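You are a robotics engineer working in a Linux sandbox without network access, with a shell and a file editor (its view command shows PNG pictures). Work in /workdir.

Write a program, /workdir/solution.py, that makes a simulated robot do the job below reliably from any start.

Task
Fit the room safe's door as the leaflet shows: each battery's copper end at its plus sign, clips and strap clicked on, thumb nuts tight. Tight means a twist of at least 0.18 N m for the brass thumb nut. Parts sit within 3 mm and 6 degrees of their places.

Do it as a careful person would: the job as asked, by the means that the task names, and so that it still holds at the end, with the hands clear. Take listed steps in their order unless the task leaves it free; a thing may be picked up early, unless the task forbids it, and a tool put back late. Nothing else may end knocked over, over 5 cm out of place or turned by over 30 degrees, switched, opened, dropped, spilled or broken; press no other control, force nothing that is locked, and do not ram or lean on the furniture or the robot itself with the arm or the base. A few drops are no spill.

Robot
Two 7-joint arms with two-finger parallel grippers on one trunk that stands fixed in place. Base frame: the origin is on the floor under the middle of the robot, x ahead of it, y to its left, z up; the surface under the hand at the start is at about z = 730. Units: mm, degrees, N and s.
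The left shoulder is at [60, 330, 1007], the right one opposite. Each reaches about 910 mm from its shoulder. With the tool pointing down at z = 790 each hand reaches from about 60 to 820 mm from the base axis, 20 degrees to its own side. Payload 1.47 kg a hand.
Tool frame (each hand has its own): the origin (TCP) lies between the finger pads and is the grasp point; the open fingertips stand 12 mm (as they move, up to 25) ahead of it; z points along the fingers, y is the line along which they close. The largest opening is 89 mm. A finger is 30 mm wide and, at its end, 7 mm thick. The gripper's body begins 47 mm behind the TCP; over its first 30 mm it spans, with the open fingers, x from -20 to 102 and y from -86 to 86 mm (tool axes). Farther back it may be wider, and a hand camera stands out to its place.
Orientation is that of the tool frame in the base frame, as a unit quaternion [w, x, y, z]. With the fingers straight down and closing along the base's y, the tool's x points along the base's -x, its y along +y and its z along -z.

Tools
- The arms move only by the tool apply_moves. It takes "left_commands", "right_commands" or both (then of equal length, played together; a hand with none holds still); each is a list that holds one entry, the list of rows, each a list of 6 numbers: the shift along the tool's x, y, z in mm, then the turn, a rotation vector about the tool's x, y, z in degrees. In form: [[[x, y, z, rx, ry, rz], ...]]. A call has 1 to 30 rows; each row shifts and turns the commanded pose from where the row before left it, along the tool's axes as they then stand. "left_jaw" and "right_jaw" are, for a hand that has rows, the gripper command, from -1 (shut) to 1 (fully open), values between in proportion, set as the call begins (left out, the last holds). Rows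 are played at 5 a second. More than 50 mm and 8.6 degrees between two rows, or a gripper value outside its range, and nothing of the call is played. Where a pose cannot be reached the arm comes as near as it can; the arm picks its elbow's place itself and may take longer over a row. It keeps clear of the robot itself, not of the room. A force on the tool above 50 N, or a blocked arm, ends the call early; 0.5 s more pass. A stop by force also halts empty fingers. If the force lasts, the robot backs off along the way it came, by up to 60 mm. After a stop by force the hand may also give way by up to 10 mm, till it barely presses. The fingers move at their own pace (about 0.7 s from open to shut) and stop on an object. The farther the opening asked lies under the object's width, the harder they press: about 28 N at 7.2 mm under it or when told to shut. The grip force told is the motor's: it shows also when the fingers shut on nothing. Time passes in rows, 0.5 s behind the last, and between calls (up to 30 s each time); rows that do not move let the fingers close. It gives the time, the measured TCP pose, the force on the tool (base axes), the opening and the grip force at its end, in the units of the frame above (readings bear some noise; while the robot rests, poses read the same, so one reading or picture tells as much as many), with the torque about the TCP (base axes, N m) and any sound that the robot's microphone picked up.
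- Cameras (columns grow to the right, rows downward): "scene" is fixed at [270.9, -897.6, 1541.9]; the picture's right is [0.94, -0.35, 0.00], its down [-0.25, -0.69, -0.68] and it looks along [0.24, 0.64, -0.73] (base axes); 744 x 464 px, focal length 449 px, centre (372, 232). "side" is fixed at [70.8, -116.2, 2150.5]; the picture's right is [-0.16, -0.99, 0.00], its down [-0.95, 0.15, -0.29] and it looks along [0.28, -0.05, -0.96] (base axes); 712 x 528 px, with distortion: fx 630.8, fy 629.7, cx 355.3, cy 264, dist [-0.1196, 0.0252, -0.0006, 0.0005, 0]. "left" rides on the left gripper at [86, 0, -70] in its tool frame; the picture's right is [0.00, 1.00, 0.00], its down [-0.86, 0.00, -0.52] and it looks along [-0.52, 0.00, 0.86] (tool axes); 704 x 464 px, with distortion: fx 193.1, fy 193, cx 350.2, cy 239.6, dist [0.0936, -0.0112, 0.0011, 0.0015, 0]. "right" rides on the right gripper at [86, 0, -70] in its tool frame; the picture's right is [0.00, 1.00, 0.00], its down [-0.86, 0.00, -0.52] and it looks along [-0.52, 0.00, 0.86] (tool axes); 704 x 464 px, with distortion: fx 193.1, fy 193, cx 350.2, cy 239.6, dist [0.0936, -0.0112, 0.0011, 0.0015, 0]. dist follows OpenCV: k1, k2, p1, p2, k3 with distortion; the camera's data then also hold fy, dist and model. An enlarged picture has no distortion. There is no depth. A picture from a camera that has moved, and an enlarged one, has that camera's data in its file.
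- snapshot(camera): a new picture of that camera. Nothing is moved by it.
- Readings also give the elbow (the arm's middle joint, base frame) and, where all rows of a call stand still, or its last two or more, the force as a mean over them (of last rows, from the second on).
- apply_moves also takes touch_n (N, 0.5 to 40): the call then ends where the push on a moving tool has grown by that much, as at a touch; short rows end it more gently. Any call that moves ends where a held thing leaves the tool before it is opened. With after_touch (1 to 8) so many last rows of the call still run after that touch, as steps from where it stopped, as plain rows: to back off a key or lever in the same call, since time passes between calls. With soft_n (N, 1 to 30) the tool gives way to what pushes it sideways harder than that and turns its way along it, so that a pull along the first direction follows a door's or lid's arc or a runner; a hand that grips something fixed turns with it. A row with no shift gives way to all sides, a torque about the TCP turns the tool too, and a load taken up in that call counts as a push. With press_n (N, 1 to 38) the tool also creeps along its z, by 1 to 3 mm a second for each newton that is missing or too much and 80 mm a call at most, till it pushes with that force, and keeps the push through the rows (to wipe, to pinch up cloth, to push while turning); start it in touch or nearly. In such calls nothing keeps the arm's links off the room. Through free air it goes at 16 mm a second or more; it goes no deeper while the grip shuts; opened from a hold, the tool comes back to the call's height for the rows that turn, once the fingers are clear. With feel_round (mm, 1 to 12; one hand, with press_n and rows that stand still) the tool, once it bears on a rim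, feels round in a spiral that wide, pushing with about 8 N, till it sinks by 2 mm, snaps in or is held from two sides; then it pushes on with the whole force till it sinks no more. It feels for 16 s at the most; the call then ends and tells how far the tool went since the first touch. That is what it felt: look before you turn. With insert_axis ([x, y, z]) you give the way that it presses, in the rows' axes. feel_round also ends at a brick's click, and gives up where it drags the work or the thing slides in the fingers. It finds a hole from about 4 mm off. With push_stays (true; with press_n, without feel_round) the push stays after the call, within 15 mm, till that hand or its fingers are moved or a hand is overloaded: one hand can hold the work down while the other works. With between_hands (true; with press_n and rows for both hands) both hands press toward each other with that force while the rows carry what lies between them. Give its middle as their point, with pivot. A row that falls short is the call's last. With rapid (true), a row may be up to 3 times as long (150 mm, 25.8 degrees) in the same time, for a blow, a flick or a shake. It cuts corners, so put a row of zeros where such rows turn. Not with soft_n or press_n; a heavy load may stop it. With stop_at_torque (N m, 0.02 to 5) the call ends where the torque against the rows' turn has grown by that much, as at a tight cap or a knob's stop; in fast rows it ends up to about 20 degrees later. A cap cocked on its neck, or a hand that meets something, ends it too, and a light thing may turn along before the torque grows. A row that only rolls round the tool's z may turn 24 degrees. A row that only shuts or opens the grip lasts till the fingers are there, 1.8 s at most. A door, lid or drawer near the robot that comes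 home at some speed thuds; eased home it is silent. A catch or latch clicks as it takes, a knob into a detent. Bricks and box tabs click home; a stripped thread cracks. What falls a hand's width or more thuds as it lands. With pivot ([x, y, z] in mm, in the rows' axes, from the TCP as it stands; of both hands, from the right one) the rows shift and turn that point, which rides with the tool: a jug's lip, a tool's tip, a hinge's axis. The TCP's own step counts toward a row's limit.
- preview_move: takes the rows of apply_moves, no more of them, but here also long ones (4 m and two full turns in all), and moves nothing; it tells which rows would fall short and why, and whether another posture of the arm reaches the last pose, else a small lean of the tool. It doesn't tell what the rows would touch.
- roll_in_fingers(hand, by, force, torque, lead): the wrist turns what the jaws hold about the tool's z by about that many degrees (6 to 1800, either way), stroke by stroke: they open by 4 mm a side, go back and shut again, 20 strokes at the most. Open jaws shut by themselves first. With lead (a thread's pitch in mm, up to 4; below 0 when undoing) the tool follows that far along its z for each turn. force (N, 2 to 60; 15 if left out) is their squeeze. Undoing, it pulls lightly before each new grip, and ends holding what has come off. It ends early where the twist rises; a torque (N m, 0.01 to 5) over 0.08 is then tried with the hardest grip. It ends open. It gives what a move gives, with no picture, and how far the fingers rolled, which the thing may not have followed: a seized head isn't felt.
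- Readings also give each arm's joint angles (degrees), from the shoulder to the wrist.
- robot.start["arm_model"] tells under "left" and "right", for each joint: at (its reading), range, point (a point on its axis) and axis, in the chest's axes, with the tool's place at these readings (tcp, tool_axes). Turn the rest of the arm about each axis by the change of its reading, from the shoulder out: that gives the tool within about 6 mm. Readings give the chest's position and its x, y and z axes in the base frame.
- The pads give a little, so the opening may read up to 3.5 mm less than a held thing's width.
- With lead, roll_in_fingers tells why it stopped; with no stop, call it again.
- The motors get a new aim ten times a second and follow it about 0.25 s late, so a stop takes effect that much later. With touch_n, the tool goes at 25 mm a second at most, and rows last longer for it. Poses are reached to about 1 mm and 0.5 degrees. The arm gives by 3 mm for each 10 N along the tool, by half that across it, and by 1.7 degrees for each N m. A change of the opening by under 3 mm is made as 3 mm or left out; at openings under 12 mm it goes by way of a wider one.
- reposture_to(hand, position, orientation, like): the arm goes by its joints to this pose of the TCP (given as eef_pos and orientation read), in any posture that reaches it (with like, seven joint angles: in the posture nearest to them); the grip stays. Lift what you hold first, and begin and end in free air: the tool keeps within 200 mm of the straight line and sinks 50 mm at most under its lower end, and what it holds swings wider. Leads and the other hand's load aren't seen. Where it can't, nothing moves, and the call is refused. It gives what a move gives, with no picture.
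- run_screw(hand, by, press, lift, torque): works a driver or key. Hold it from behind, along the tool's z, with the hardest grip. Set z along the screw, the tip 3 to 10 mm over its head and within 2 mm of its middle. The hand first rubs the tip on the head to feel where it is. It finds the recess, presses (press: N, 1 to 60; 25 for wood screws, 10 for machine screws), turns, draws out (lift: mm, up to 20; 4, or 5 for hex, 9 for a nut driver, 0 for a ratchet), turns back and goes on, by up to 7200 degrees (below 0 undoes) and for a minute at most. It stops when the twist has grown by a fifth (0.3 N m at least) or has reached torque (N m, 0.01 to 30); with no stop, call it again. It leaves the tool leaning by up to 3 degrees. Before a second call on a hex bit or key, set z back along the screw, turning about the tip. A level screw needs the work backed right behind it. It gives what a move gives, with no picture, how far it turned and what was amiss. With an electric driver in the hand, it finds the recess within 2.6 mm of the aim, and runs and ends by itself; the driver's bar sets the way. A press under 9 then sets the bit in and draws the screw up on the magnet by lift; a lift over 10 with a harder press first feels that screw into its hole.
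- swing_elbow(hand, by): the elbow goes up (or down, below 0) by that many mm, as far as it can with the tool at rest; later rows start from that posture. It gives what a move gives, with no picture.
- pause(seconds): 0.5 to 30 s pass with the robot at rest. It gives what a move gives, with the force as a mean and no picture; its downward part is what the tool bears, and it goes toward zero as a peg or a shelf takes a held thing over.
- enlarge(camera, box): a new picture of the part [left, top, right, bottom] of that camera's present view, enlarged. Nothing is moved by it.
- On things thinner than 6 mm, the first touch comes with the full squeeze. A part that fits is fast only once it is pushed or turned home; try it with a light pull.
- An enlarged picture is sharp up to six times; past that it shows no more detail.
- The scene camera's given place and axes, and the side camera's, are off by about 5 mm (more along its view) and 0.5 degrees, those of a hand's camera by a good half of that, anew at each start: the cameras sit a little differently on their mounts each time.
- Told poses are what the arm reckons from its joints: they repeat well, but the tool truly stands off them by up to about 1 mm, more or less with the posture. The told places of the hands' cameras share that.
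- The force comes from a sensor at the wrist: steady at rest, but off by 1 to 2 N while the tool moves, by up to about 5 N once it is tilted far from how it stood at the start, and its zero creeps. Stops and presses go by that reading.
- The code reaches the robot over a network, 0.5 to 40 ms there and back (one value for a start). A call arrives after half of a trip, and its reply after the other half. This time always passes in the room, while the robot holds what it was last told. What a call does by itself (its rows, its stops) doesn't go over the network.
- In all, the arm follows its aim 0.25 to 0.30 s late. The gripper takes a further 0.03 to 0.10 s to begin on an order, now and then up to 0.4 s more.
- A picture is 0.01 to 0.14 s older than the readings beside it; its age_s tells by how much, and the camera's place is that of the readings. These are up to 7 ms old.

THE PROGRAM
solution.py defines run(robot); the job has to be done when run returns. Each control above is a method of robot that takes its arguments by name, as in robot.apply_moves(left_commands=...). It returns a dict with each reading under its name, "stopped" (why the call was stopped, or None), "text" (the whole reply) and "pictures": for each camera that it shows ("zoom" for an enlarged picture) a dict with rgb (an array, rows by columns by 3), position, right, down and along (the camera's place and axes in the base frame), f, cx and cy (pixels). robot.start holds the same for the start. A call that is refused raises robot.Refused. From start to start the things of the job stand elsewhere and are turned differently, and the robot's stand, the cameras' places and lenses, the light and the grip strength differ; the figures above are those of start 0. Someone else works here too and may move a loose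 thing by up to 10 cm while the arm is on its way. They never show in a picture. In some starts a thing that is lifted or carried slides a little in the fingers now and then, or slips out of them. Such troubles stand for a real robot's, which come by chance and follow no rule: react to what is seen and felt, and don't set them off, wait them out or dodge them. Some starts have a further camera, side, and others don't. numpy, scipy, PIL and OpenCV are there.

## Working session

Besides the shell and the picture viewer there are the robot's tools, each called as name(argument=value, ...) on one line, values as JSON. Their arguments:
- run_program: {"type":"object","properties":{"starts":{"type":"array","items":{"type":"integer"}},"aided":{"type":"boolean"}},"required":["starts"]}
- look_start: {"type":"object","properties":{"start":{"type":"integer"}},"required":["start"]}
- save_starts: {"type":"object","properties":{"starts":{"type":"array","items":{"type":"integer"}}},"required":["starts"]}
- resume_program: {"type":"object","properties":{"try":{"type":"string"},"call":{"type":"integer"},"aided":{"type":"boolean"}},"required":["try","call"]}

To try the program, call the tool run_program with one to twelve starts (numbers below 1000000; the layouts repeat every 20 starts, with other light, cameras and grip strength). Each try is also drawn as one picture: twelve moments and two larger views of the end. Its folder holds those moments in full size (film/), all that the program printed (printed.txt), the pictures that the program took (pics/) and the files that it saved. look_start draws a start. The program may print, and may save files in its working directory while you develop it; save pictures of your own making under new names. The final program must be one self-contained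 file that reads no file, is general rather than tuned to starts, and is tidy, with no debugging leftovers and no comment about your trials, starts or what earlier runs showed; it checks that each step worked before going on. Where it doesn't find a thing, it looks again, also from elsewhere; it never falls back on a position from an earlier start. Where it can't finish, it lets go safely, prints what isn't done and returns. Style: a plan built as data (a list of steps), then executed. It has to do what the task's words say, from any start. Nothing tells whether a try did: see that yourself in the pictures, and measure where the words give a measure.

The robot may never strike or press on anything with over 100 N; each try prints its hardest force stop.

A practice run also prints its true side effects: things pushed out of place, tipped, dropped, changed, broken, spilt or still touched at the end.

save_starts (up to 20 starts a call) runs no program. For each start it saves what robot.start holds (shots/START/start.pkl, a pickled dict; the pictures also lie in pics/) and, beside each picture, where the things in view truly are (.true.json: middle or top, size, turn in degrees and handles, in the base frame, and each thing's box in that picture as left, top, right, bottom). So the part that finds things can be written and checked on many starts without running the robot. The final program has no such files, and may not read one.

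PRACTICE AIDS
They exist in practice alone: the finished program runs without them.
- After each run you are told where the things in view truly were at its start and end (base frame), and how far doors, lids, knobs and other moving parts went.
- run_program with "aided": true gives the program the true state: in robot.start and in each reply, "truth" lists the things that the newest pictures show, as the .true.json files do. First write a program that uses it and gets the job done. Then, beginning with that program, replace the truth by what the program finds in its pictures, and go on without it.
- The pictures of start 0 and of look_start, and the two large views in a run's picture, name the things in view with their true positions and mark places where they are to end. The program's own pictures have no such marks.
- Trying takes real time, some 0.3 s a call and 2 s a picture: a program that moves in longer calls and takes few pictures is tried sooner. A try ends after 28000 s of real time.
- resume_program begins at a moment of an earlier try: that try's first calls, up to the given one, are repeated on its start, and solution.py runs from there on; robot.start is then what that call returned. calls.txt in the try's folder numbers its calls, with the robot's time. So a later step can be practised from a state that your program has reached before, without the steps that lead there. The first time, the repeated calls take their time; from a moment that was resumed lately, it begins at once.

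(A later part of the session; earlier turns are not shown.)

run_program(starts=[40,41,42,44,45,47,48,49,51,53,54,58])

```text
start 40: the program ran to its end; ended at 1132 s after 440 calls; force stops 0; side effects: none; picture: runs/021_start40/film.png
truly, at the start (base frame, mm): safe door middle [603.0, -200.0, 750.0], turned 95.0 degrees; locking bar middle [407.0, -270.0, 745.0], turned -63.0 degrees; locking bar middle [434.0, -426.0, 745.0], turned 65.0 degrees; yoke middle [809.0, -483.0, 738.0], turned -15.0 degrees; large gear middle [415.0, 87.0, 738.0], turned -26.0 degrees; small gear middle [510.0, 1.0, 738.0], turned 5.0 degrees; worm motor middle [435.0, 175.0, 740.0], turned -50.0 degrees; circuit board middle [524.0, 225.0, 739.0], turned 68.0 degrees; key barrel middle [452.0, -67.0, 743.0], turned 34.0 degrees; double-a battery middle [604.0, 15.0, 743.0], turned -87.0 degrees; double-a battery middle [637.0, 17.0, 743.0], turned -87.0 degrees; double-a battery middle [508.0, 101.0, 737.0], turned -3.0 degrees; double-a battery middle [745.0, 127.0, 737.0], turned -19.0 degrees; gear bridge middle [587.0, -561.0, 738.0], turned 67.0 degrees; guide clip middle [436.0, -540.0, 737.0], turned 1.0 degrees; guide clip middle [523.0, -659.0, 737.0], turned -106.0 degrees
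truly, at the end (base frame, mm): safe door middle [603.0, -201.0, 750.0], turned 95.0 degrees; locking bar middle [545.0, -86.0, 754.0], turned 95.0 degrees; locking bar middle [641.0, -78.0, 754.0], turned 95.0 degrees; yoke middle [597.0, -123.0, 765.0], turned 95.0 degrees; large gear middle [597.0, -175.0, 745.0], turned -77.0 degrees; small gear middle [634.0, -172.0, 745.0], turned -4.0 degrees; worm motor middle [569.0, -207.0, 745.0], turned 95.0 degrees; circuit board middle [655.0, -224.0, 750.0], turned 95.0 degrees; key barrel middle [535.0, -253.0, 748.0], turned 9.0 degrees; double-a battery middle [601.0, -305.0, 744.0], turned -85.0 degrees; double-a battery middle [622.0, -304.0, 744.0], turned 95.0 degrees; double-a battery middle [579.0, -308.0, 744.0], turned 95.0 degrees; double-a battery middle [645.0, -301.0, 744.0], turned -85.0 degrees; gear bridge middle [601.0, -175.0, 765.0], turned 95.0 degrees; guide clip middle [544.0, -77.0, 755.0], turned 95.0 degrees; guide clip middle [639.0, -68.0, 755.0], turned 95.0 degrees
 0.02 -0.  ] 729.38
  seated 0.65 [0.36 0.79 0.03] [-0.2  -0.37  0.95]
  door 0.8 [-0.   -0.   -0.04] [-0.02  0.02  0.  ] 729.38
  seated 0.66 [ 0.09 -0.39  0.48] [ 0.1  -0.09 -0.8 ]
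  door 0.8 [-0.   -0.   -0.04] [-0.02  0.02  0.  ] 729.38
  seated 0.75 [-1.27  0.6   2.46] [-0.15 -0.99  0.22]
  door 0.84 [ 0.26  0.5  -0.16] [ 0.01 -0.01 -0.02] 729.26
  seated 0.92 [-0.55  0.17 -1.11] [-0.05 -0.73 -0.88]
  door 0.8 [-0.24 -0.5   0.09] [-0.02  0.02  0.01] 729.37
  seated 0.89 [-0.03  0.15  1.12] [-0.23  0.65  0.04]
  door 0.8 [-0.02 -0.   -0.03] [-0.02  0.02  0.01] 729.38
  seated 0.72 [-0.08 -1.11  0.32] [ 0.33 -1.52  0.  ]
  door 0.8 [-0.    0.   -0.04] [-0.02  0.02  0.  ] 729.38
  seated 0.84 [-0.03  0.15  0.23] [0.07 0.29 0.  ]
  door 0.8 [-0.   -0.   -0.04] [-0.02  0.02  0.  ] 729.38
  seated 0.79 [-0.01  0.06  0.53] [ 0.24 -0.15 -0.  ]
The safe's door is fitted.
MEM 480 MB cpu 170
................................................................................................................................................................................................................................................................................................................................................................................................................................................................................................................................................................................................................................................................................................................................................................................................................................................................................................................................................................................................................................................................................................................................................................................................................................................................................................................................................................................................................................................................................................................................................................................................................................................................

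start 41: the simulator could not run this start; take another

start 42: the program ran to its end; ended at 1072 s after 414 calls; force stops 0; side effects: none; picture: runs/021_start42/film.png
truly, at the start (base frame, mm): safe door middle [468.0, -217.0, 750.0], turned -99.0 degrees; locking bar middle [477.0, -497.0, 745.0], turned -70.0 degrees; locking bar middle [411.0, -502.0, 745.0], turned -107.0 degrees; yoke middle [735.0, -559.0, 738.0], turned 151.0 degrees; large gear middle [368.0, 243.0, 738.0], turned 5.0 degrees; small gear middle [372.0, -8.0, 738.0], turned 152.0 degrees; worm motor middle [668.0, -118.0, 740.0], turned 82.0 degrees; circuit board middle [451.0, 211.0, 739.0], turned 13.0 degrees; key barrel middle [395.0, 86.0, 743.0], turned -55.0 degrees; double-a battery middle [561.0, 118.0, 737.0], turned -163.0 degrees; double-a battery middle [449.0, 32.0, 737.0], turned 0.0 degrees; double-a battery middle [589.0, 53.0, 743.0], turned -90.0 degrees; double-a battery middle [631.0, -35.0, 737.0], turned 8.0 degrees; gear bridge middle [537.0, -533.0, 738.0], turned -3.0 degrees; guide clip middle [339.0, -564.0, 737.0], turned -174.0 degrees; guide clip middle [449.0, -598.0, 737.0], turned 49.0 degrees
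truly, at the end (base frame, mm): safe door middle [468.0, -217.0, 750.0], turned -99.0 degrees; locking bar middle [497.0, -342.0, 754.0], turned -99.0 degrees; locking bar middle [402.0, -328.0, 754.0], turned -99.0 degrees; yoke middle [457.0, -294.0, 765.0], turned 81.0 degrees; large gear middle [468.0, -243.0, 745.0], turned -39.0 degrees; small gear middle [431.0, -238.0, 745.0], turned 116.0 degrees; worm motor middle [502.0, -219.0, 745.0], turned -99.0 degrees; circuit board middle [422.0, -182.0, 750.0], turned -99.0 degrees; key barrel middle [546.0, -183.0, 748.0], turned -94.0 degrees; double-a battery middle [473.0, -113.0, 744.0], turned -99.0 degrees; double-a battery middle [517.0, -119.0, 744.0], turned -99.0 degrees; double-a battery middle [451.0, -108.0, 744.0], turned 81.0 degrees; double-a battery middle [495.0, -115.0, 744.0], turned 81.0 degrees; gear bridge middle [464.0, -242.0, 765.0], turned 81.0 degrees; guide clip middle [495.0, -351.0, 756.0], turned -98.0 degrees; guide clip middle [400.0, -337.0, 755.0], turned -99.0 degrees
ated 0.67 [0.44 1.02 1.16] [-0.26  0.05  0.25]
  door 0.84 [-0.    0.   -0.03] [0.02 0.02 0.  ] 729.63
  seated 0.72 [0.73 0.79 0.74] [-0.21 -0.05  0.35]
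  door 0.84 [-0.    0.   -0.04] [0.02 0.02 0.  ] 729.63
  seated 0.67 [ 0.43 -0.2   0.42] [ 0.06 -0.   -0.03]
  door 0.84 [-0.    0.   -0.04] [ 0.02  0.02 -0.  ] 729.63
  seated 0.96 [-0.03 -0.24  0.28] [ 0.05  0.06 -0.  ]
  door 0.88 [-0.27  0.39 -0.44] [ 0.01 -0.03  0.02] 729.23
  seated 0.74 [-0.28  0.59  0.09] [-0.82  0.66  0.45]
  door 0.84 [ 0.27 -0.39  0.3 ] [ 0.02  0.01 -0.02] 729.57
  seated 0.8 [0.13 0.08 0.32] [ 0.31 -0.87  0.  ]
  door 0.88 [-0.28  0.39 -0.38] [ 0.01 -0.03  0.02] 729.22
  seated 0.84 [ 0.21 -0.01  0.39] [-0.02 -0.2   0.  ]
STEP small gear 1061.1
  [p129]  door 0.71 [ 0.11 -0.17  0.22] [ 0.01 -0.    0.  ] 729.48
  seated 0.88 [0.25 0.34 0.2 ] [ 0.19 -0.38  0.79]
The safe's door is fitted.
MEM 530 MB cpu 204
................................................................................................................................................................................................................................................................................................................................................................................................................................................................................................................................................................................................................................................................................................................................................................................................................................................................................................................................................................................................................................................................................................................................................................................................................................................................................................................................................................................................................................................................................................................................................................................................................................................................

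start 44: the simulator could not run this start; take another

start 45: the program did not end by itself; ended at 34 s after 30 calls; force stops 0; side effects: none; picture: runs/021_start45/film.png
truly, at the start (base frame, mm): safe door middle [443.0, -283.0, 750.0], turned 106.0 degrees; locking bar middle [701.0, -540.0, 745.0], turned -20.0 degrees; locking bar middle [373.0, -558.0, 745.0], turned 73.0 degrees; yoke middle [473.0, -606.0, 738.0], turned 39.0 degrees; large gear middle [630.0, -257.0, 738.0], turned 1.0 degrees; small gear middle [735.0, 1.0, 738.0], turned -24.0 degrees; worm motor middle [397.0, 201.0, 740.0], turned -15.0 degrees; circuit board middle [546.0, 163.0, 739.0], turned -91.0 degrees; key barrel middle [421.0, -9.0, 743.0], turned 89.0 degrees; double-a battery middle [466.0, -75.0, 737.0], turned -180.0 degrees; double-a battery middle [504.0, 11.0, 743.0], turned -98.0 degrees; double-a battery middle [623.0, -117.0, 737.0], turned 13.0 degrees; double-a battery middle [633.0, 0.0, 737.0], turned -105.0 degrees; gear bridge middle [560.0, -578.0, 738.0], turned -1.0 degrees; guide clip middle [352.0, -652.0, 737.0], turned -149.0 degrees; guide clip middle [438.0, -707.0, 737.0], turned 136.0 degrees
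truly, at the end (base frame, mm): safe door middle [443.0, -283.0, 750.0], turned 106.0 degrees; locking bar middle [701.0, -540.0, 745.0], turned -20.0 degrees; locking bar middle [373.0, -558.0, 745.0], turned 73.0 degrees; yoke middle [473.0, -606.0, 738.0], turned 39.0 degrees; large gear middle [630.0, -257.0, 738.0], turned 1.0 degrees; small gear middle [735.0, 1.0, 738.0], turned -24.0 degrees; worm motor middle [397.0, 201.0, 740.0], turned -15.0 degrees; circuit board middle [546.0, 163.0, 739.0], turned -91.0 degrees; key barrel middle [421.0, -9.0, 743.0], turned 89.0 degrees; double-a battery middle [466.0, -75.0, 737.0], turned -180.0 degrees; double-a battery middle [504.0, 11.0, 743.0], turned -98.0 degrees; double-a battery middle [623.0, -117.0, 737.0], turned 13.0 degrees; double-a battery middle [633.0, 0.0, 737.0], turned -105.0 degrees; gear bridge middle [560.0, -578.0, 738.0], turned -1.0 degrees; guide clip middle [352.0, -652.0, 737.0], turned -149.0 degrees; guide clip middle [438.0, -707.0, 737.0], turned 136.0 degrees
STEP first locking bar 9.5
  [p1]  [p2]  [p3]  [p4]  [p5]  [p6]  [p7]  [p8]  [p9]  [p10]

start 47: the program ran to its end; ended at 986 s after 377 calls; force stops 0; side effects: none; picture: runs/021_start47/film.png
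truly, at the start (base frame, mm): safe door middle [440.0, -299.0, 750.0], turned 89.0 degrees; locking bar middle [363.0, -571.0, 745.0], turned -45.0 degrees; locking bar middle [319.0, -767.0, 745.0], turned -57.0 degrees; yoke middle [272.0, -412.0, 738.0], turned -5.0 degrees; large gear middle [342.0, -62.0, 738.0], turned -39.0 degrees; small gear middle [500.0, 110.0, 738.0], turned 113.0 degrees; worm motor middle [745.0, -15.0, 740.0], turned 50.0 degrees; circuit board middle [395.0, 67.0, 739.0], turned 27.0 degrees; key barrel middle [304.0, -280.0, 743.0], turned -101.0 degrees; double-a battery middle [409.0, -71.0, 737.0], turned 95.0 degrees; double-a battery middle [507.0, -24.0, 743.0], turned -101.0 degrees; double-a battery middle [502.0, -101.0, 737.0], turned -167.0 degrees; double-a battery middle [594.0, -105.0, 737.0], turned -1.0 degrees; gear bridge middle [443.0, -597.0, 738.0], turned 2.0 degrees; guide clip middle [283.0, -575.0, 737.0], turned -144.0 degrees; guide clip middle [545.0, -717.0, 737.0], turned 108.0 degrees
truly, at the end (base frame, mm): safe door middle [440.0, -300.0, 750.0], turned 88.0 degrees; locking bar middle [491.0, -183.0, 754.0], turned 88.0 degrees; locking bar middle [395.0, -180.0, 754.0], turned 88.0 degrees; yoke middle [442.0, -222.0, 765.0], turned 88.0 degrees; large gear middle [437.0, -274.0, 745.0], turned -99.0 degrees; small gear middle [473.0, -275.0, 745.0], turned 63.0 degrees; worm motor middle [406.0, -303.0, 745.0], turned 88.0 degrees; circuit board middle [489.0, -330.0, 750.0], turned 88.0 degrees; key barrel middle [367.0, -344.0, 748.0], turned -102.0 degrees; double-a battery middle [404.0, -404.0, 744.0], turned 88.0 degrees; double-a battery middle [448.0, -404.0, 744.0], turned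 88.0 degrees; double-a battery middle [426.0, -404.0, 744.0], turned -92.0 degrees; double-a battery middle [471.0, -405.0, 744.0], turned -92.0 degrees; gear bridge middle [440.0, -274.0, 765.0], turned 88.0 degrees; guide clip middle [491.0, -172.0, 755.0], turned -91.0 degrees; guide clip middle [396.0, -170.0, 755.0], turned -91.0 degrees
 seated 0.58 [0.11 0.89 0.95] [-0.23 -0.06  2.24]
  door 0.82 [0.   0.   0.04] [ 0.03 -0.02 -0.  ] 729.19
  seated 0.54 [ 0.46  0.62 -0.56] [-0.16 -0.24  1.28]
  door 0.82 [0.   0.   0.04] [ 0.03 -0.02  0.  ] 729.19
  seated 0.66 [-0.22  0.79  1.08] [-0.2   0.17  0.22]
  door 0.82 [0.   0.   0.04] [ 0.03 -0.02  0.  ] 729.19
  seated 0.92 [-0.11  0.05  0.87] [-0.34  0.54 -0.15]
  door 0.82 [0.   0.   0.04] [ 0.03 -0.02  0.  ] 729.19
  seated 0.74 [-0.29 -0.04  0.1 ] [ 0.84 -1.7   0.23]
  door 0.82 [0.   0.   0.04] [ 0.03 -0.02 -0.  ] 729.19
  seated 0.84 [-0.06  0.01  0.41] [ 0.15 -0.07  0.  ]
  door 0.82 [0.   0.   0.04] [ 0.03 -0.02  0.  ] 729.19
  seated 0.79 [-0.21 -0.19  0.2 ] [ 0.18 -0.22 -0.  ]
STEP small gear 975.1
  [p115]  door 0.64 [-0.03 -0.01  0.01] [ 0.    0.   -0.21] 729.16
  seated 0.72 [-0.15  0.2   0.39] [-0.17 -0.2  -0.15]
The safe's door is fitted.
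MEM 487 MB cpu 135
................................................................................................................................................................................................................................................................................................................................................................................................................................................................................................................................................................................................................................................................................................................................................................................................................................................................................................................................................................................................................................................................................................................................................................................................................................................................................................................................................................................................................................................................................................................................................................................................................................................................

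start 48: the simulator could not run this start; take another

start 49: the simulator could not run this start; take another

start 51: the simulator could not run this start; take another

start 53: the program ran to its end; ended at 1063 s after 435 calls; force stops 0; side effects: none; picture: runs/021_start53/film.png
truly, at the start (base frame, mm): safe door middle [508.0, -244.0, 750.0], turned -170.0 degrees; locking bar middle [365.0, -443.0, 745.0], turned 49.0 degrees; locking bar middle [418.0, -661.0, 745.0], turned 40.0 degrees; yoke middle [599.0, -609.0, 738.0], turned 135.0 degrees; large gear middle [414.0, 59.0, 738.0], turned 102.0 degrees; small gear middle [409.0, 222.0, 738.0], turned 128.0 degrees; worm motor middle [492.0, -43.0, 740.0], turned -103.0 degrees; circuit board middle [476.0, 151.0, 739.0], turned -4.0 degrees; key barrel middle [416.0, 138.0, 743.0], turned -163.0 degrees; double-a battery middle [583.0, -75.0, 737.0], turned 89.0 degrees; double-a battery middle [526.0, 59.0, 743.0], turned -88.0 degrees; double-a battery middle [716.0, 45.0, 737.0], turned -31.0 degrees; double-a battery middle [697.0, 102.0, 737.0], turned 176.0 degrees; gear bridge middle [509.0, -500.0, 738.0], turned 77.0 degrees; guide clip middle [339.0, -644.0, 737.0], turned 157.0 degrees; guide clip middle [360.0, -571.0, 737.0], turned -94.0 degrees
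truly, at the end (base frame, mm): safe door middle [508.0, -243.0, 750.0], turned -170.0 degrees; locking bar middle [381.0, -217.0, 754.0], turned -170.0 degrees; locking bar middle [398.0, -311.0, 754.0], turned -171.0 degrees; yoke middle [431.0, -257.0, 765.0], turned -170.0 degrees; large gear middle [483.0, -251.0, 745.0], turned 44.0 degrees; small gear middle [476.0, -215.0, 745.0], turned 89.0 degrees; worm motor middle [518.0, -276.0, 745.0], turned -170.0 degrees; circuit board middle [526.0, -189.0, 750.0], turned -170.0 degrees; key barrel middle [566.0, -306.0, 748.0], turned 147.0 degrees; double-a battery middle [616.0, -257.0, 744.0], turned -170.0 degrees; double-a battery middle [612.0, -235.0, 744.0], turned 10.0 degrees; double-a battery middle [604.0, -193.0, 744.0], turned 10.0 degrees; double-a battery middle [609.0, -214.0, 744.0], turned -170.0 degrees; gear bridge middle [482.0, -248.0, 765.0], turned -170.0 degrees; guide clip middle [390.0, -313.0, 755.0], turned -170.0 degrees; guide clip middle [373.0, -218.0, 755.0], turned 10.0 degrees
.  ] 729.0
  seated 0.68 [ 0.15 -0.35  0.45] [ 0.09 -0.56 -1.58]
  door 0.77 [ 0.   -0.    0.04] [-0.01 -0.02 -0.  ] 729.0
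  seated 0.95 [0.1  0.03 0.59] [ 0.08 -0.08  0.19]
  door 0.77 [ 0.   -0.    0.04] [-0.01 -0.02 -0.  ] 729.0
  seated 0.66 [-0.57 -1.59  3.26] [0.43 0.17 0.05]
  door 0.82 [ 0.14  0.13 -0.23] [-0.02  0.01  0.02] 728.74
  seated 0.0 [0. 0. 0.] [-0. -0. -0.]
  door 0.82 [-0.01 -0.01  0.01] [-0.01  0.01 -0.01] 728.73
  seated 0.91 [0.36 0.45 1.41] [-0.21  0.02 -0.15]
  door 0.82 [-0.    0.    0.01] [-0.02  0.01 -0.  ] 728.73
  seated 0.72 [-0.    0.02  0.55] [-0.11 -0.06  0.  ]
  door 0.82 [-0.   -0.    0.01] [-0.02  0.01 -0.  ] 728.73
  seated 0.85 [-0.17  0.13  0.23] [-0.45  0.12  0.  ]
STEP battery 4 1050.2
  [p133]  door 0.78 [0.07 0.19 0.2 ] [ 0.02 -0.02 -0.05] 728.93
  seated 0.73 [-0.19 -0.51  0.67] [0.14 0.11 0.09]
The safe's door is fitted.
MEM 475 MB cpu 189
................................................................................................................................................................................................................................................................................................................................................................................................................................................................................................................................................................................................................................................................................................................................................................................................................................................................................................................................................................................................................................................................................................................................................................................................................................................................................................................................................................................................................................................................................................................................................................................................................................................................

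start 54: the program ran to its end; ended at 1089 s after 431 calls; force stops 0; side effects: none; picture: runs/021_start54/film.png
truly, at the start (base frame, mm): safe door middle [464.0, -267.0, 750.0], turned -91.0 degrees; locking bar middle [309.0, -513.0, 745.0], turned -107.0 degrees; locking bar middle [533.0, -698.0, 745.0], turned -30.0 degrees; yoke middle [382.0, -521.0, 738.0], turned 15.0 degrees; large gear middle [313.0, -183.0, 738.0], turned -46.0 degrees; small gear middle [348.0, 185.0, 738.0], turned 86.0 degrees; worm motor middle [347.0, 125.0, 740.0], turned 30.0 degrees; circuit board middle [502.0, 194.0, 739.0], turned -50.0 degrees; key barrel middle [566.0, -64.0, 743.0], turned 178.0 degrees; double-a battery middle [385.0, 19.0, 743.0], turned -92.0 degrees; double-a battery middle [437.0, -65.0, 737.0], turned -158.0 degrees; double-a battery middle [492.0, 69.0, 737.0], turned 0.0 degrees; double-a battery middle [624.0, 20.0, 737.0], turned 118.0 degrees; gear bridge middle [492.0, -539.0, 738.0], turned 137.0 degrees; guide clip middle [427.0, -718.0, 737.0], turned -24.0 degrees; guide clip middle [418.0, -658.0, 737.0], turned -10.0 degrees
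truly, at the end (base frame, mm): safe door middle [464.0, -268.0, 750.0], turned -91.0 degrees; locking bar middle [510.0, -388.0, 754.0], turned -91.0 degrees; locking bar middle [414.0, -386.0, 754.0], turned -91.0 degrees; yoke middle [463.0, -345.0, 765.0], turned 89.0 degrees; large gear middle [468.0, -293.0, 745.0], turned -68.0 degrees; small gear middle [431.0, -293.0, 745.0], turned 25.0 degrees; worm motor middle [499.0, -264.0, 745.0], turned -91.0 degrees; circuit board middle [415.0, -238.0, 750.0], turned -91.0 degrees; key barrel middle [537.0, -223.0, 748.0], turned 147.0 degrees; double-a battery middle [477.0, -164.0, 744.0], turned 89.0 degrees; double-a battery middle [499.0, -165.0, 744.0], turned -91.0 degrees; double-a battery middle [456.0, -163.0, 744.0], turned -91.0 degrees; double-a battery middle [434.0, -163.0, 744.0], turned 89.0 degrees; gear bridge middle [464.0, -293.0, 765.0], turned 89.0 degrees; guide clip middle [510.0, -397.0, 755.0], turned -91.0 degrees; guide clip middle [414.0, -395.0, 755.0], turned -91.0 degrees
1 [-0.45  1.46  2.88] [-0.39  0.22  0.1 ]
  door 0.84 [-0.5  -0.88 -0.66] [-0.03 -0.13 -0.01] 729.14
  seated 0.65 [ 0.51 -0.09 -1.15] [0.03 0.62 1.65]
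  door 0.83 [0.5  0.84 0.51] [ 0.02 -0.07  0.  ] 729.8
  seated 0.75 [-0.64 -0.96  1.22] [ 0.26 -0.2  -0.65]
  door 0.83 [-0.    0.03  0.17] [ 0.02 -0.06  0.01] 729.87
  seated 0.97 [-0.22 -0.23  0.17] [ 0.03 -0.04  0.27]
  door 0.84 [-0.5  -0.88 -0.65] [-0.03 -0.12 -0.01] 729.13
  seated 0.69 [-0.32  0.26  0.44] [ 0.03 -0.38 -0.17]
  door 0.83 [0.5  0.84 0.51] [ 0.02 -0.07  0.  ] 729.8
  seated 0.72 [-0.15  0.15  0.76] [ 0.41 -1.36  0.  ]
  door 0.84 [-0.5  -0.84 -0.58] [-0.03 -0.12 -0.  ] 729.12
  seated 0.84 [-0.09  0.21  0.53] [-0.09 -0.2   0.  ]
STEP small gear 1078.7
  [p133]  door 0.66 [-0.13  0.27  0.18] [-0.   -0.01 -0.02] 729.46
  seated 0.73 [ 0.13 -0.08  0.47] [ 0.09 -0.18 -0.6 ]
The safe's door is fitted.
MEM 491 MB cpu 200
................................................................................................................................................................................................................................................................................................................................................................................................................................................................................................................................................................................................................................................................................................................................................................................................................................................................................................................................................................................................................................................................................................................................................................................................................................................................................................................................................................................................................................................................................................................................................................................................................................................................

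start 58: the program ran to its end; ended at 1088 s after 424 calls; force stops 0; side effects: none; picture: runs/021_start58/film.png
truly, at the start (base frame, mm): safe door middle [493.0, -159.0, 750.0], turned -90.0 degrees; locking bar middle [410.0, -621.0, 745.0], turned 80.0 degrees; locking bar middle [572.0, -387.0, 745.0], turned 174.0 degrees; yoke middle [644.0, -206.0, 738.0], turned 151.0 degrees; large gear middle [427.0, 194.0, 738.0], turned -36.0 degrees; small gear middle [429.0, 292.0, 738.0], turned 23.0 degrees; worm motor middle [343.0, -49.0, 740.0], turned -120.0 degrees; circuit board middle [695.0, 301.0, 739.0], turned -28.0 degrees; key barrel middle [367.0, 50.0, 743.0], turned -169.0 degrees; double-a battery middle [505.0, 95.0, 743.0], turned -113.0 degrees; double-a battery middle [560.0, 199.0, 737.0], turned -18.0 degrees; double-a battery middle [652.0, 56.0, 737.0], turned -74.0 degrees; double-a battery middle [719.0, 96.0, 737.0], turned -43.0 degrees; gear bridge middle [402.0, -462.0, 738.0], turned -10.0 degrees; guide clip middle [333.0, -531.0, 737.0], turned -112.0 degrees; guide clip middle [577.0, -435.0, 737.0], turned 109.0 degrees
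truly, at the end (base frame, mm): safe door middle [493.0, -160.0, 750.0], turned -90.0 degrees; locking bar middle [540.0, -281.0, 754.0], turned -90.0 degrees; locking bar middle [444.0, -280.0, 754.0], turned -90.0 degrees; yoke middle [491.0, -238.0, 765.0], turned 90.0 degrees; large gear middle [496.0, -186.0, 745.0], turned -69.0 degrees; small gear middle [459.0, -185.0, 745.0], turned -42.0 degrees; worm motor middle [526.0, -157.0, 745.0], turned -90.0 degrees; circuit board middle [443.0, -132.0, 750.0], turned -90.0 degrees; key barrel middle [565.0, -114.0, 748.0], turned 161.0 degrees; double-a battery middle [482.0, -55.0, 744.0], turned -90.0 degrees; double-a battery middle [504.0, -55.0, 744.0], turned 90.0 degrees; double-a battery middle [526.0, -56.0, 744.0], turned -90.0 degrees; double-a battery middle [460.0, -55.0, 744.0], turned 90.0 degrees; gear bridge middle [492.0, -185.0, 765.0], turned 90.0 degrees; guide clip middle [444.0, -288.0, 755.0], turned 90.0 degrees; guide clip middle [540.0, -289.0, 755.0], turned -90.0 degrees
 [ 0.26 -0.68 -0.35] [ 0.18 -0.39 -0.43]
  door 0.8 [-0.  -0.  -0.1] [-0.03  0.07 -0.  ] 727.66
  seated 0.63 [-0.83 -1.64  3.2 ] [ 0.44 -0.63 -0.13]
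  door 0.83 [-1.23 -0.25  0.  ] [-0.04  0.04  0.06] 727.76
  seated 0.73 [-0.23  0.54 -0.57] [-0.13 -0.38  1.08]
  door 0.8 [ 1.16  0.25 -0.09] [-0.03  0.07 -0.05] 727.62
  seated 0.94 [-0.04  0.01  0.91] [-0.    0.21  0.17]
  door 0.83 [-1.17 -0.25  0.04] [-0.05  0.04  0.05] 727.76
  seated 0.65 [-0.22  0.15  1.14] [-0.38  0.09 -0.03]
  door 0.8 [ 1.16  0.25 -0.08] [-0.03  0.07 -0.05] 727.61
  seated 0.74 [-0.28  0.04  0.54] [ 0.16 -0.78 -0.  ]
  door 0.83 [-1.17 -0.25  0.04] [-0.05  0.04  0.05] 727.76
  seated 0.82 [0.09 0.02 0.31] [ 0.08 -0.03  0.  ]
STEP small gear 1076.8
  [p127]  door 0.7 [ 0.96 -0.26  0.39] [-0.02  0.   -0.1 ] 728.09
  seated 0.76 [-0.09  0.01  0.08] [-0.04  0.02  1.9 ]
The safe's door is fitted.
MEM 615 MB cpu 176
................................................................................................................................................................................................................................................................................................................................................................................................................................................................................................................................................................................................................................................................................................................................................................................................................................................................................................................................................................................................................................................................................................................................................................................................................................................................................................................................................................................................................................................................................................................................................................................................................................................................
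```

```bash
cd /workdir; ls; cat rep.py; python rep.py 021 | grep -v ' seated \| door ' | head -150
```

```text
build.py
dev.py
dimfit.py
dn.py
doorfit.py
ed.py
hv.py
lib0.py
lib1.py
mont.py
partfit.py
pics
redoor.py
refit.py
rep.py
rep2.sh
runs
s1.py
s2.py
s3.py
s4.py
s5.py
shots
solution.py
src
start0
t.py
t10.py
t11.py
t12.py
t13.py
t14.py
t15.py
t16.py
t17.py
t18.py
t19.py
t2.py
t20.py
t21.py
t3.py
t4.py
t5.py
t6.py
t7.py
t8.py
t8b.py
t9.py
tmp
truth.py
x_collect.py
x_dev.py
x_drop.py
x_survey.py
x_tmp.py
x_tumble.py
import sys,re,glob
for d in sorted(glob.glob(f'runs/{sys.argv[1]}_start*'),key=lambda s:int(s.split('start')[1])):
    if len(sys.argv)>2 and d.split('start')[1] not in sys.argv[2:]: continue
    print('==',d); step=''
    for l in open(d+'/printed.txt'):
        l=re.sub(r'\s*\[p\d+\]','',l.rstrip()).strip()
        if not l: continue
        w=l.split()[0]; v=[float(x) for x in re.findall(r'-?\d+\.?\d*(?:e-?\d+)?',l)]
        bad=False
        if w=='STEP': step=l[5:]
        elif w=='down': bad=abs(v[2])>1.5 or max(map(abs,v[:2]))>1.3
        elif w=='seated': bad=v[0]<0.52 or max(map(abs,v[1:4]))>1.3 or max(map(abs,v[4:6]))>2.5
        elif w=='door': bad=v[0]<0.5 or max(map(abs,v[1:3]))>2.2
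        elif w=='see': bad=v[0]<0.55 or max(map(abs,v[1:3]))>5.5
        elif w=='held': bad=v[0]<0.5 or max(map(abs,v[1:4]))>2.2
        elif w=='load': bad=max(v[:3])<0.5 or v[3]>0
        elif w=='grip': bad=abs(v[2]-v[0])>2
        elif w=='pull': bad='snap' not in l or 'None' in l
        elif w=='direct': bad=v[1]>25 or v[2]<9
        elif w in('push','roll','line','plus','elbow','survey'): pass
        else: bad=True
        if bad: print('  ',step[:24].ljust(24),l[:230])
== runs/021_start40
   circuit board 314.4      ferry left 16 0 14 17.0 [433.51 129.2  730.  ] 0.0 pick 0.0 put 0.0
   circuit board 314.4      see circuit board 0.0 [ 0.7  -0.22 -0.  ] [-0.    0.    0.06]
   circuit board 314.4      circuit board: the circuit board isn't where it was
   circuit board 354.4      identify circuit board [(0.87, array([422., 220., 739.]), 0), (0.28, array([422., 221., 723.]), 180), (0.22, array([419., 223., 739.]), 180)]
   circuit board 354.4      identify circuit board [(0.86, array([422., 221., 739.]), 0), (0.21, array([422., 221., 741.]), 8), (0.2, array([422., 221., 722.]), 180)]
   battery 3 495.0          direct right 50 0 5 19.9 [ 622.  -303.4  741.5] 0.0 pick 0.0 put 0.0
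   battery 3 495.0          see battery 0.5 [ 1.83 -0.77  0.  ] [-0.   -0.17 -0.09]
   battery 3 495.0          held 0.41 moved [ 0.89  0.13 -0.48] [-1.3   0.4   0.04]
   battery 3 495.0          load 0.24 0.32 0.83 2 [0.23 7.95 1.63] [1.85 0.16 0.54] 50.2
   battery 3 495.0          battery 3: the battery has slid in the fingers
   battery 3 514.6          identify battery [(0.81, array([ 614., -412.,  738.]), 0), (0.36, array([ 611., -312.,  755.]), 3), (0.35, array([ 611., -312.,  756.]), 6)]
   battery 3 514.6          identify battery [(0.88, array([ 614., -411.,  737.]), 0), (0.35, array([ 613., -410.,  735.]), 5), (0.31, array([ 613., -410.,  734.]), 9)]
   battery 4 603.7          ferry left 14 0 14 32.3 [533.58  29.13 730.  ] 0.0 pick 0.0 put 0.0
   battery strap 663.6      ferry left 18 0 14 14.2 [513.51  49.2  730.  ] 0.0 pick 0.0 put 0.0
   battery strap 663.6      load 0.71 0.85 0.85 1 [ 0.   -0.04  1.15] [ 0.01  0.   -0.06] 18.2
   battery strap 663.6      down [0.6  0.04 1.8 ] [-0.4, 0.0, 1.3]
   second thumb nut 938.4   MEM 480 MB cpu 170
   second thumb nut 938.4   ......................................................................................................................................................................................................................................
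== runs/021_start41
== runs/021_start42
   second locking bar 66.1  load 0.46 0.35 0.4 0 [0. 0. 0.] [ 0. -0.  0.] 18.0
   second clip 127.5        second clip: the right arm didn't get there (stopped in row 8 (right hand): the held thing left the tool; the commanded pose is now the measured one)
   second clip 139.3        identify clip [(0.76, array([ 429., -495.,  737.]), 0), (0.33, array([ 431., -497.,  747.]), 176), (0.33, array([ 429., -496.,  738.]), 13)]
   second clip 139.3        identify clip [(0.81, array([ 430., -495.,  738.]), 0), (0.48, array([ 430., -495.,  738.]), 90), (0.47, array([ 430., -496.,  737.]), 90)]
   second clip 139.3        second clip: the right arm didn't get there (stopped in row 17 (right hand): the held thing left the tool; the commanded pose is now the measured one)
   second clip 212.6        identify clip [(0.7, array([ 416., -412.,  737.]), 0), (0.5, array([ 416., -412.,  737.]), 90), (0.35, array([ 417., -412.,  737.]), 18)]
   second clip 212.6        identify clip [(0.79, array([ 417., -412.,  738.]), 0), (0.6, array([ 417., -412.,  738.]), 90), (0.3, array([ 418., -411.,  747.]), 169)]
   second clip 212.6        down [0.44 0.04 1.6 ] [0.0, 0.2, 0.3]
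   yoke 300.7               load 0.53 0.81 0.82 1 [ 0.02  0.03 -2.43] [-0.06 -0.   -0.22] 13.9
   circuit board 413.9      circuit board: the left arm didn't get there (stopped in row 6 (left hand): the held thing left the tool; the commanded pose is now the measured one)
   circuit board 430.5      identify circuit board [(0.86, array([447., 174., 739.]), 0), (0.31, array([449., 175., 744.]), 7), (0.3, array([447., 174., 723.]), 180)]
   circuit board 430.5      identify circuit board [(0.89, array([447., 174., 739.]), 0), (0.17, array([447., 175., 722.]), 180), (0.17, array([447., 174., 739.]), 0)]
   small gear 1061.1        MEM 530 MB cpu 204
   small gear 1061.1        ......................................................................................................................................................................................................................................
== runs/021_start44
== runs/021_start45
== runs/021_start47
   first locking bar 9.8    down [-0.05  0.41  1.68] [0.8, 1.0, -2.2]
   first clip 130.2         down [0.37 0.43 3.68] [-0.5, 2.3, 0.5]
   second clip 166.0        down [0.55 0.61 2.18] [-0.1, 0.9, 0.9]
   motor 242.6              down [-0.24  0.7   1.52] [-0.3, 1.4, 1.0]
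   large gear 288.6         down [-0.72 -0.3  18.37] [-0.2, 0.6, 0.2]
   large gear 288.6         again0 [1.58 0.   0.27] [0.0, 0.7, 1.4]
   battery 4 403.5          ferry left 50 20 14 43.7 [515.79 -94.83 730.  ] 2.0 pick 20.0 put 17.0
   battery 4 403.5          identify battery [(0.84, array([517., -94., 736.]), 0), (0.32, array([514., -99., 741.]), 3), (0.28, array([516., -96., 736.]), 13)]
   battery 4 403.5          identify battery [(0.84, array([517., -95., 736.]), 0), (0.42, array([524., -95., 736.]), 0), (0.27, array([516., -94., 730.]), 0)]
   battery 4 403.5          down [-0.34  0.5   4.92] [-0.7, 0.6, 1.6]
   battery 4 403.5          again0 [ 0.46 -0.6   1.32] [-0.1, 0.5, 2.7]
   second thumb nut 767.9   ferry right 25.2 10 14 30.8 [ 575.69 -635.13  730.  ] 0.0 pick 10.0 put 10.0
   small gear 975.1         MEM 487 MB cpu 135
   small gear 975.1         ......................................................................................................................................................................................................................................
== runs/021_start48
== runs/021_start49
== runs/021_start51
== runs/021_start53
   first locking bar 9.1    load 0.23 0.36 0.48 1 [0.06 0.76 0.69] [0.   0.04 1.57] 18.0
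   first locking bar 9.1    load 0.37 0.38 0.46 0 [ 0.  0. -0.] [ 0. -0. -0.] 18.0
   first locking bar 9.1    down [-0.27 -0.11  4.5 ] [-0.7, -0.9, -1.7]
   first locking bar 9.1    again0 [ 0.53 -0.41  2.1 ] [-0.6, -0.5, -0.4]
   first clip 92.7          down [ 0.99 -0.3   2.14] [0.1, 0.2, -0.1]
   battery 3 329.3          ferry left 50 0 14 21.7 [579.5 -25.3 730. ] 0.0 pick 0.0 put 0.0
   battery 4 389.9          ferry right 14 20 14 67.7 [579.57 -45.33 730.  ] 0.0 pick 20.0 put 20.0
   battery strap 431.6      ferry left 18 0 14 16.1 [439.57 134.77 730.  ] 0.0 pick 0.0 put 0.0
   battery strap 431.6      load 0.59 0.71 0.91 2 [ 0.08 -1.7  -0.29] [ 0.81 -0.04 -0.13] 18.0
   battery strap 431.6      battery strap: the strap has slid in the fingers
   battery strap 484.8      identify strap [(0.76, array([ 598., -364.,  737.]), 0), (0.51, array([ 600., -364.,  737.]), 180), (0.44, array([ 598., -363.,  738.]), 14)]
   battery strap 484.8      identify strap [(0.6, array([ 599., -364.,  738.]), 0), (0.32, array([ 598., -363.,  737.]), 12), (0.3, array([ 599., -365.,  740.]), 12)]
   second thumb nut 809.6   second thumb nut: the right arm didn't get there (stopped in row 8 (right hand): the held thing left the tool; the commanded pose is now the measured one)
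   second thumb nut 821.2   identify thumb nut [(0.81, array([ 631., -427.,  737.]), 0), (0.76, array([ 630., -425.,  737.]), 180), (0.44, array([ 631., -427.,  740.]), 177)]
   second thumb nut 821.2   identify thumb nut [(0.76, array([ 631., -428.,  738.]), 0), (0.44, array([ 631., -428.,  737.]), 180), (0.33, array([ 631., -428.,  741.]), 180)]
   battery 4 1050.2         MEM 475 MB cpu 189
   battery 4 1050.2         ......................................................................................................................................................................................................................................
== runs/021_start54
   second locking bar 97.8  second locking bar: there is no way to take the locking bar
   second locking bar 97.8  identify locking bar [(0.4, array([ 659., -853.,  739.]), 90), (0.4, array([ 671., -853.,  739.]), 90), (0.37, array([ 666., -853.,  745.]), 0)]
   second locking bar 97.8  identify locking bar [(0.17, array([ 669., -860.,  738.]), 90), (0.16, array([ 675., -859.,  744.]), 0), (0.15, array([ 681., -860.,  737.]), 90)]
   second locking bar 97.8  identify locking bar [(0.72, array([ 533., -699.,  746.]), 0), (0.67, array([ 530., -704.,  740.]), 90), (0.67, array([ 536., -694.,  740.]), 90)]
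   battery 2 457.0          see battery 0.53 [1.02 2.95 0.79] [ 0.02 -0.18  0.24]
   battery 2 457.0          down [-0.4  -0.56  6.45] [-0.4, -0.3, -0.4]
   battery 2 457.0          again0 [0.7  0.34 0.05] [-0.6, 0.1, -0.4]
   battery strap 534.2      down [0.77 0.12 7.32] [-0.4, 0.0, 0.0]
   battery strap 534.2      again0 [ 0.47 -0.28  2.12] [-0.5, 0.1, 0.2]
   battery strap 534.2      pull None [ 0.7  0.6 10.6] [-4.0, 0.3, 11.7]
   battery strap 534.2      battery strap: the strap didn't click on
   battery strap 571.8      load 0.48 0.6 0.81 2 [0.07 0.04 5.13] [ 5.94  0.09 -0.4 ] 17.8
   battery strap 571.8      identify strap [(0.79, array([465., -69., 737.]), 0), (0.45, array([465., -68., 740.]), 11), (0.44, array([463., -71., 736.]), 19)]
   battery strap 571.8      identify strap [(0.66, array([463., -68., 738.]), 0), (0.36, array([463., -69., 737.]), 11), (0.33, array([467., -69., 737.]), 9)]
   second thumb nut 874.4   ferry right 25.2 10 14 35.3 [ 603.14 -527.07  730.  ] 0.0 pick 10.0 put 10.0
   small gear 1078.7        MEM 491 MB cpu 200
   small gear 1078.7        ......................................................................................................................................................................................................................................
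== runs/021_start58
   first locking bar 9.1    see locking bar 0.45 [-1.27  2.57 -0.22] [0.01 0.06 5.58]
   second locking bar 140.2 down [ 0.71 -0.62  1.82] [0.3, 0.2, -1.6]
   first clip 164.5         down [-0.03  0.86  2.31] [0.6, 0.2, 0.9]
   second clip 198.5        down [0.52 0.26 1.88] [1.1, 0.3, 1.3]
   yoke 231.5               down [ 0.5  -0.15 14.05] [-0.3, -0.1, 0.8]
   yoke 231.5               again1 [-0.61 -0.05  0.95] [-0.2, -0.2, 1.1]
   battery 2 404.2          down [ 0.26 -0.93  6.34] [0.1, 0.8, 0.6]
   battery 2 404.2          again0 [ 0.46 -0.73  6.04] [-2.1, 1.4, 8.6]
   battery 2 404.2          again1 [0.06 0.47 5.34] [-0.1, 0.4, -0.4]
   battery 2 404.2          again1 [ 0.76 -0.43  4.94] [-1.6, 1.6, 7.1]
   battery 2 404.2          again2 [-0.45  0.27  0.54] [-0.3, 0.3, -0.1]
   battery 3 434.3          battery 3: the fingers met something on their way to the battery
   battery 3 440.8          identify battery [(0.67, array([504.,  93., 742.]), 1), (0.56, array([508.,  92., 744.]), 2), (0.49, array([508.,  92., 742.]), 1)]
   battery 3 440.8          identify battery [(0.79, array([505.,  93., 743.]), 1), (0.62, array([504.,  93., 741.]), 0), (0.6, array([505.,  89., 746.]), 2)]
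   battery 4 538.2          ferry left 14 40 5 74.9 [451.53 125.31 731.02] 2.0 pick 40.0 put 38.0
   battery 4 538.2          unwind [-24.4, 46.2, 82.6, 100.7, 133.0, -77.0, -141.5] [278.0, 372.0, 1205.1] [430.4, 140.5, 934.0]
   battery 4 538.2          identify battery [(0.79, array([452., 123., 737.]), 0), (0.3, array([452., 123., 732.]), 12), (0.26, array([453., 123., 741.]), 8)]
   battery 4 538.2          identify battery [(0.85, array([452., 123., 737.]), 0), (0.27, array([452., 116., 738.]), 0), (0.27, array([452., 123., 735.]), 6)]
   small gear 1076.8        MEM 615 MB cpu 176
   small gear 1076.8        ......................................................................................................................................................................................................................................
```

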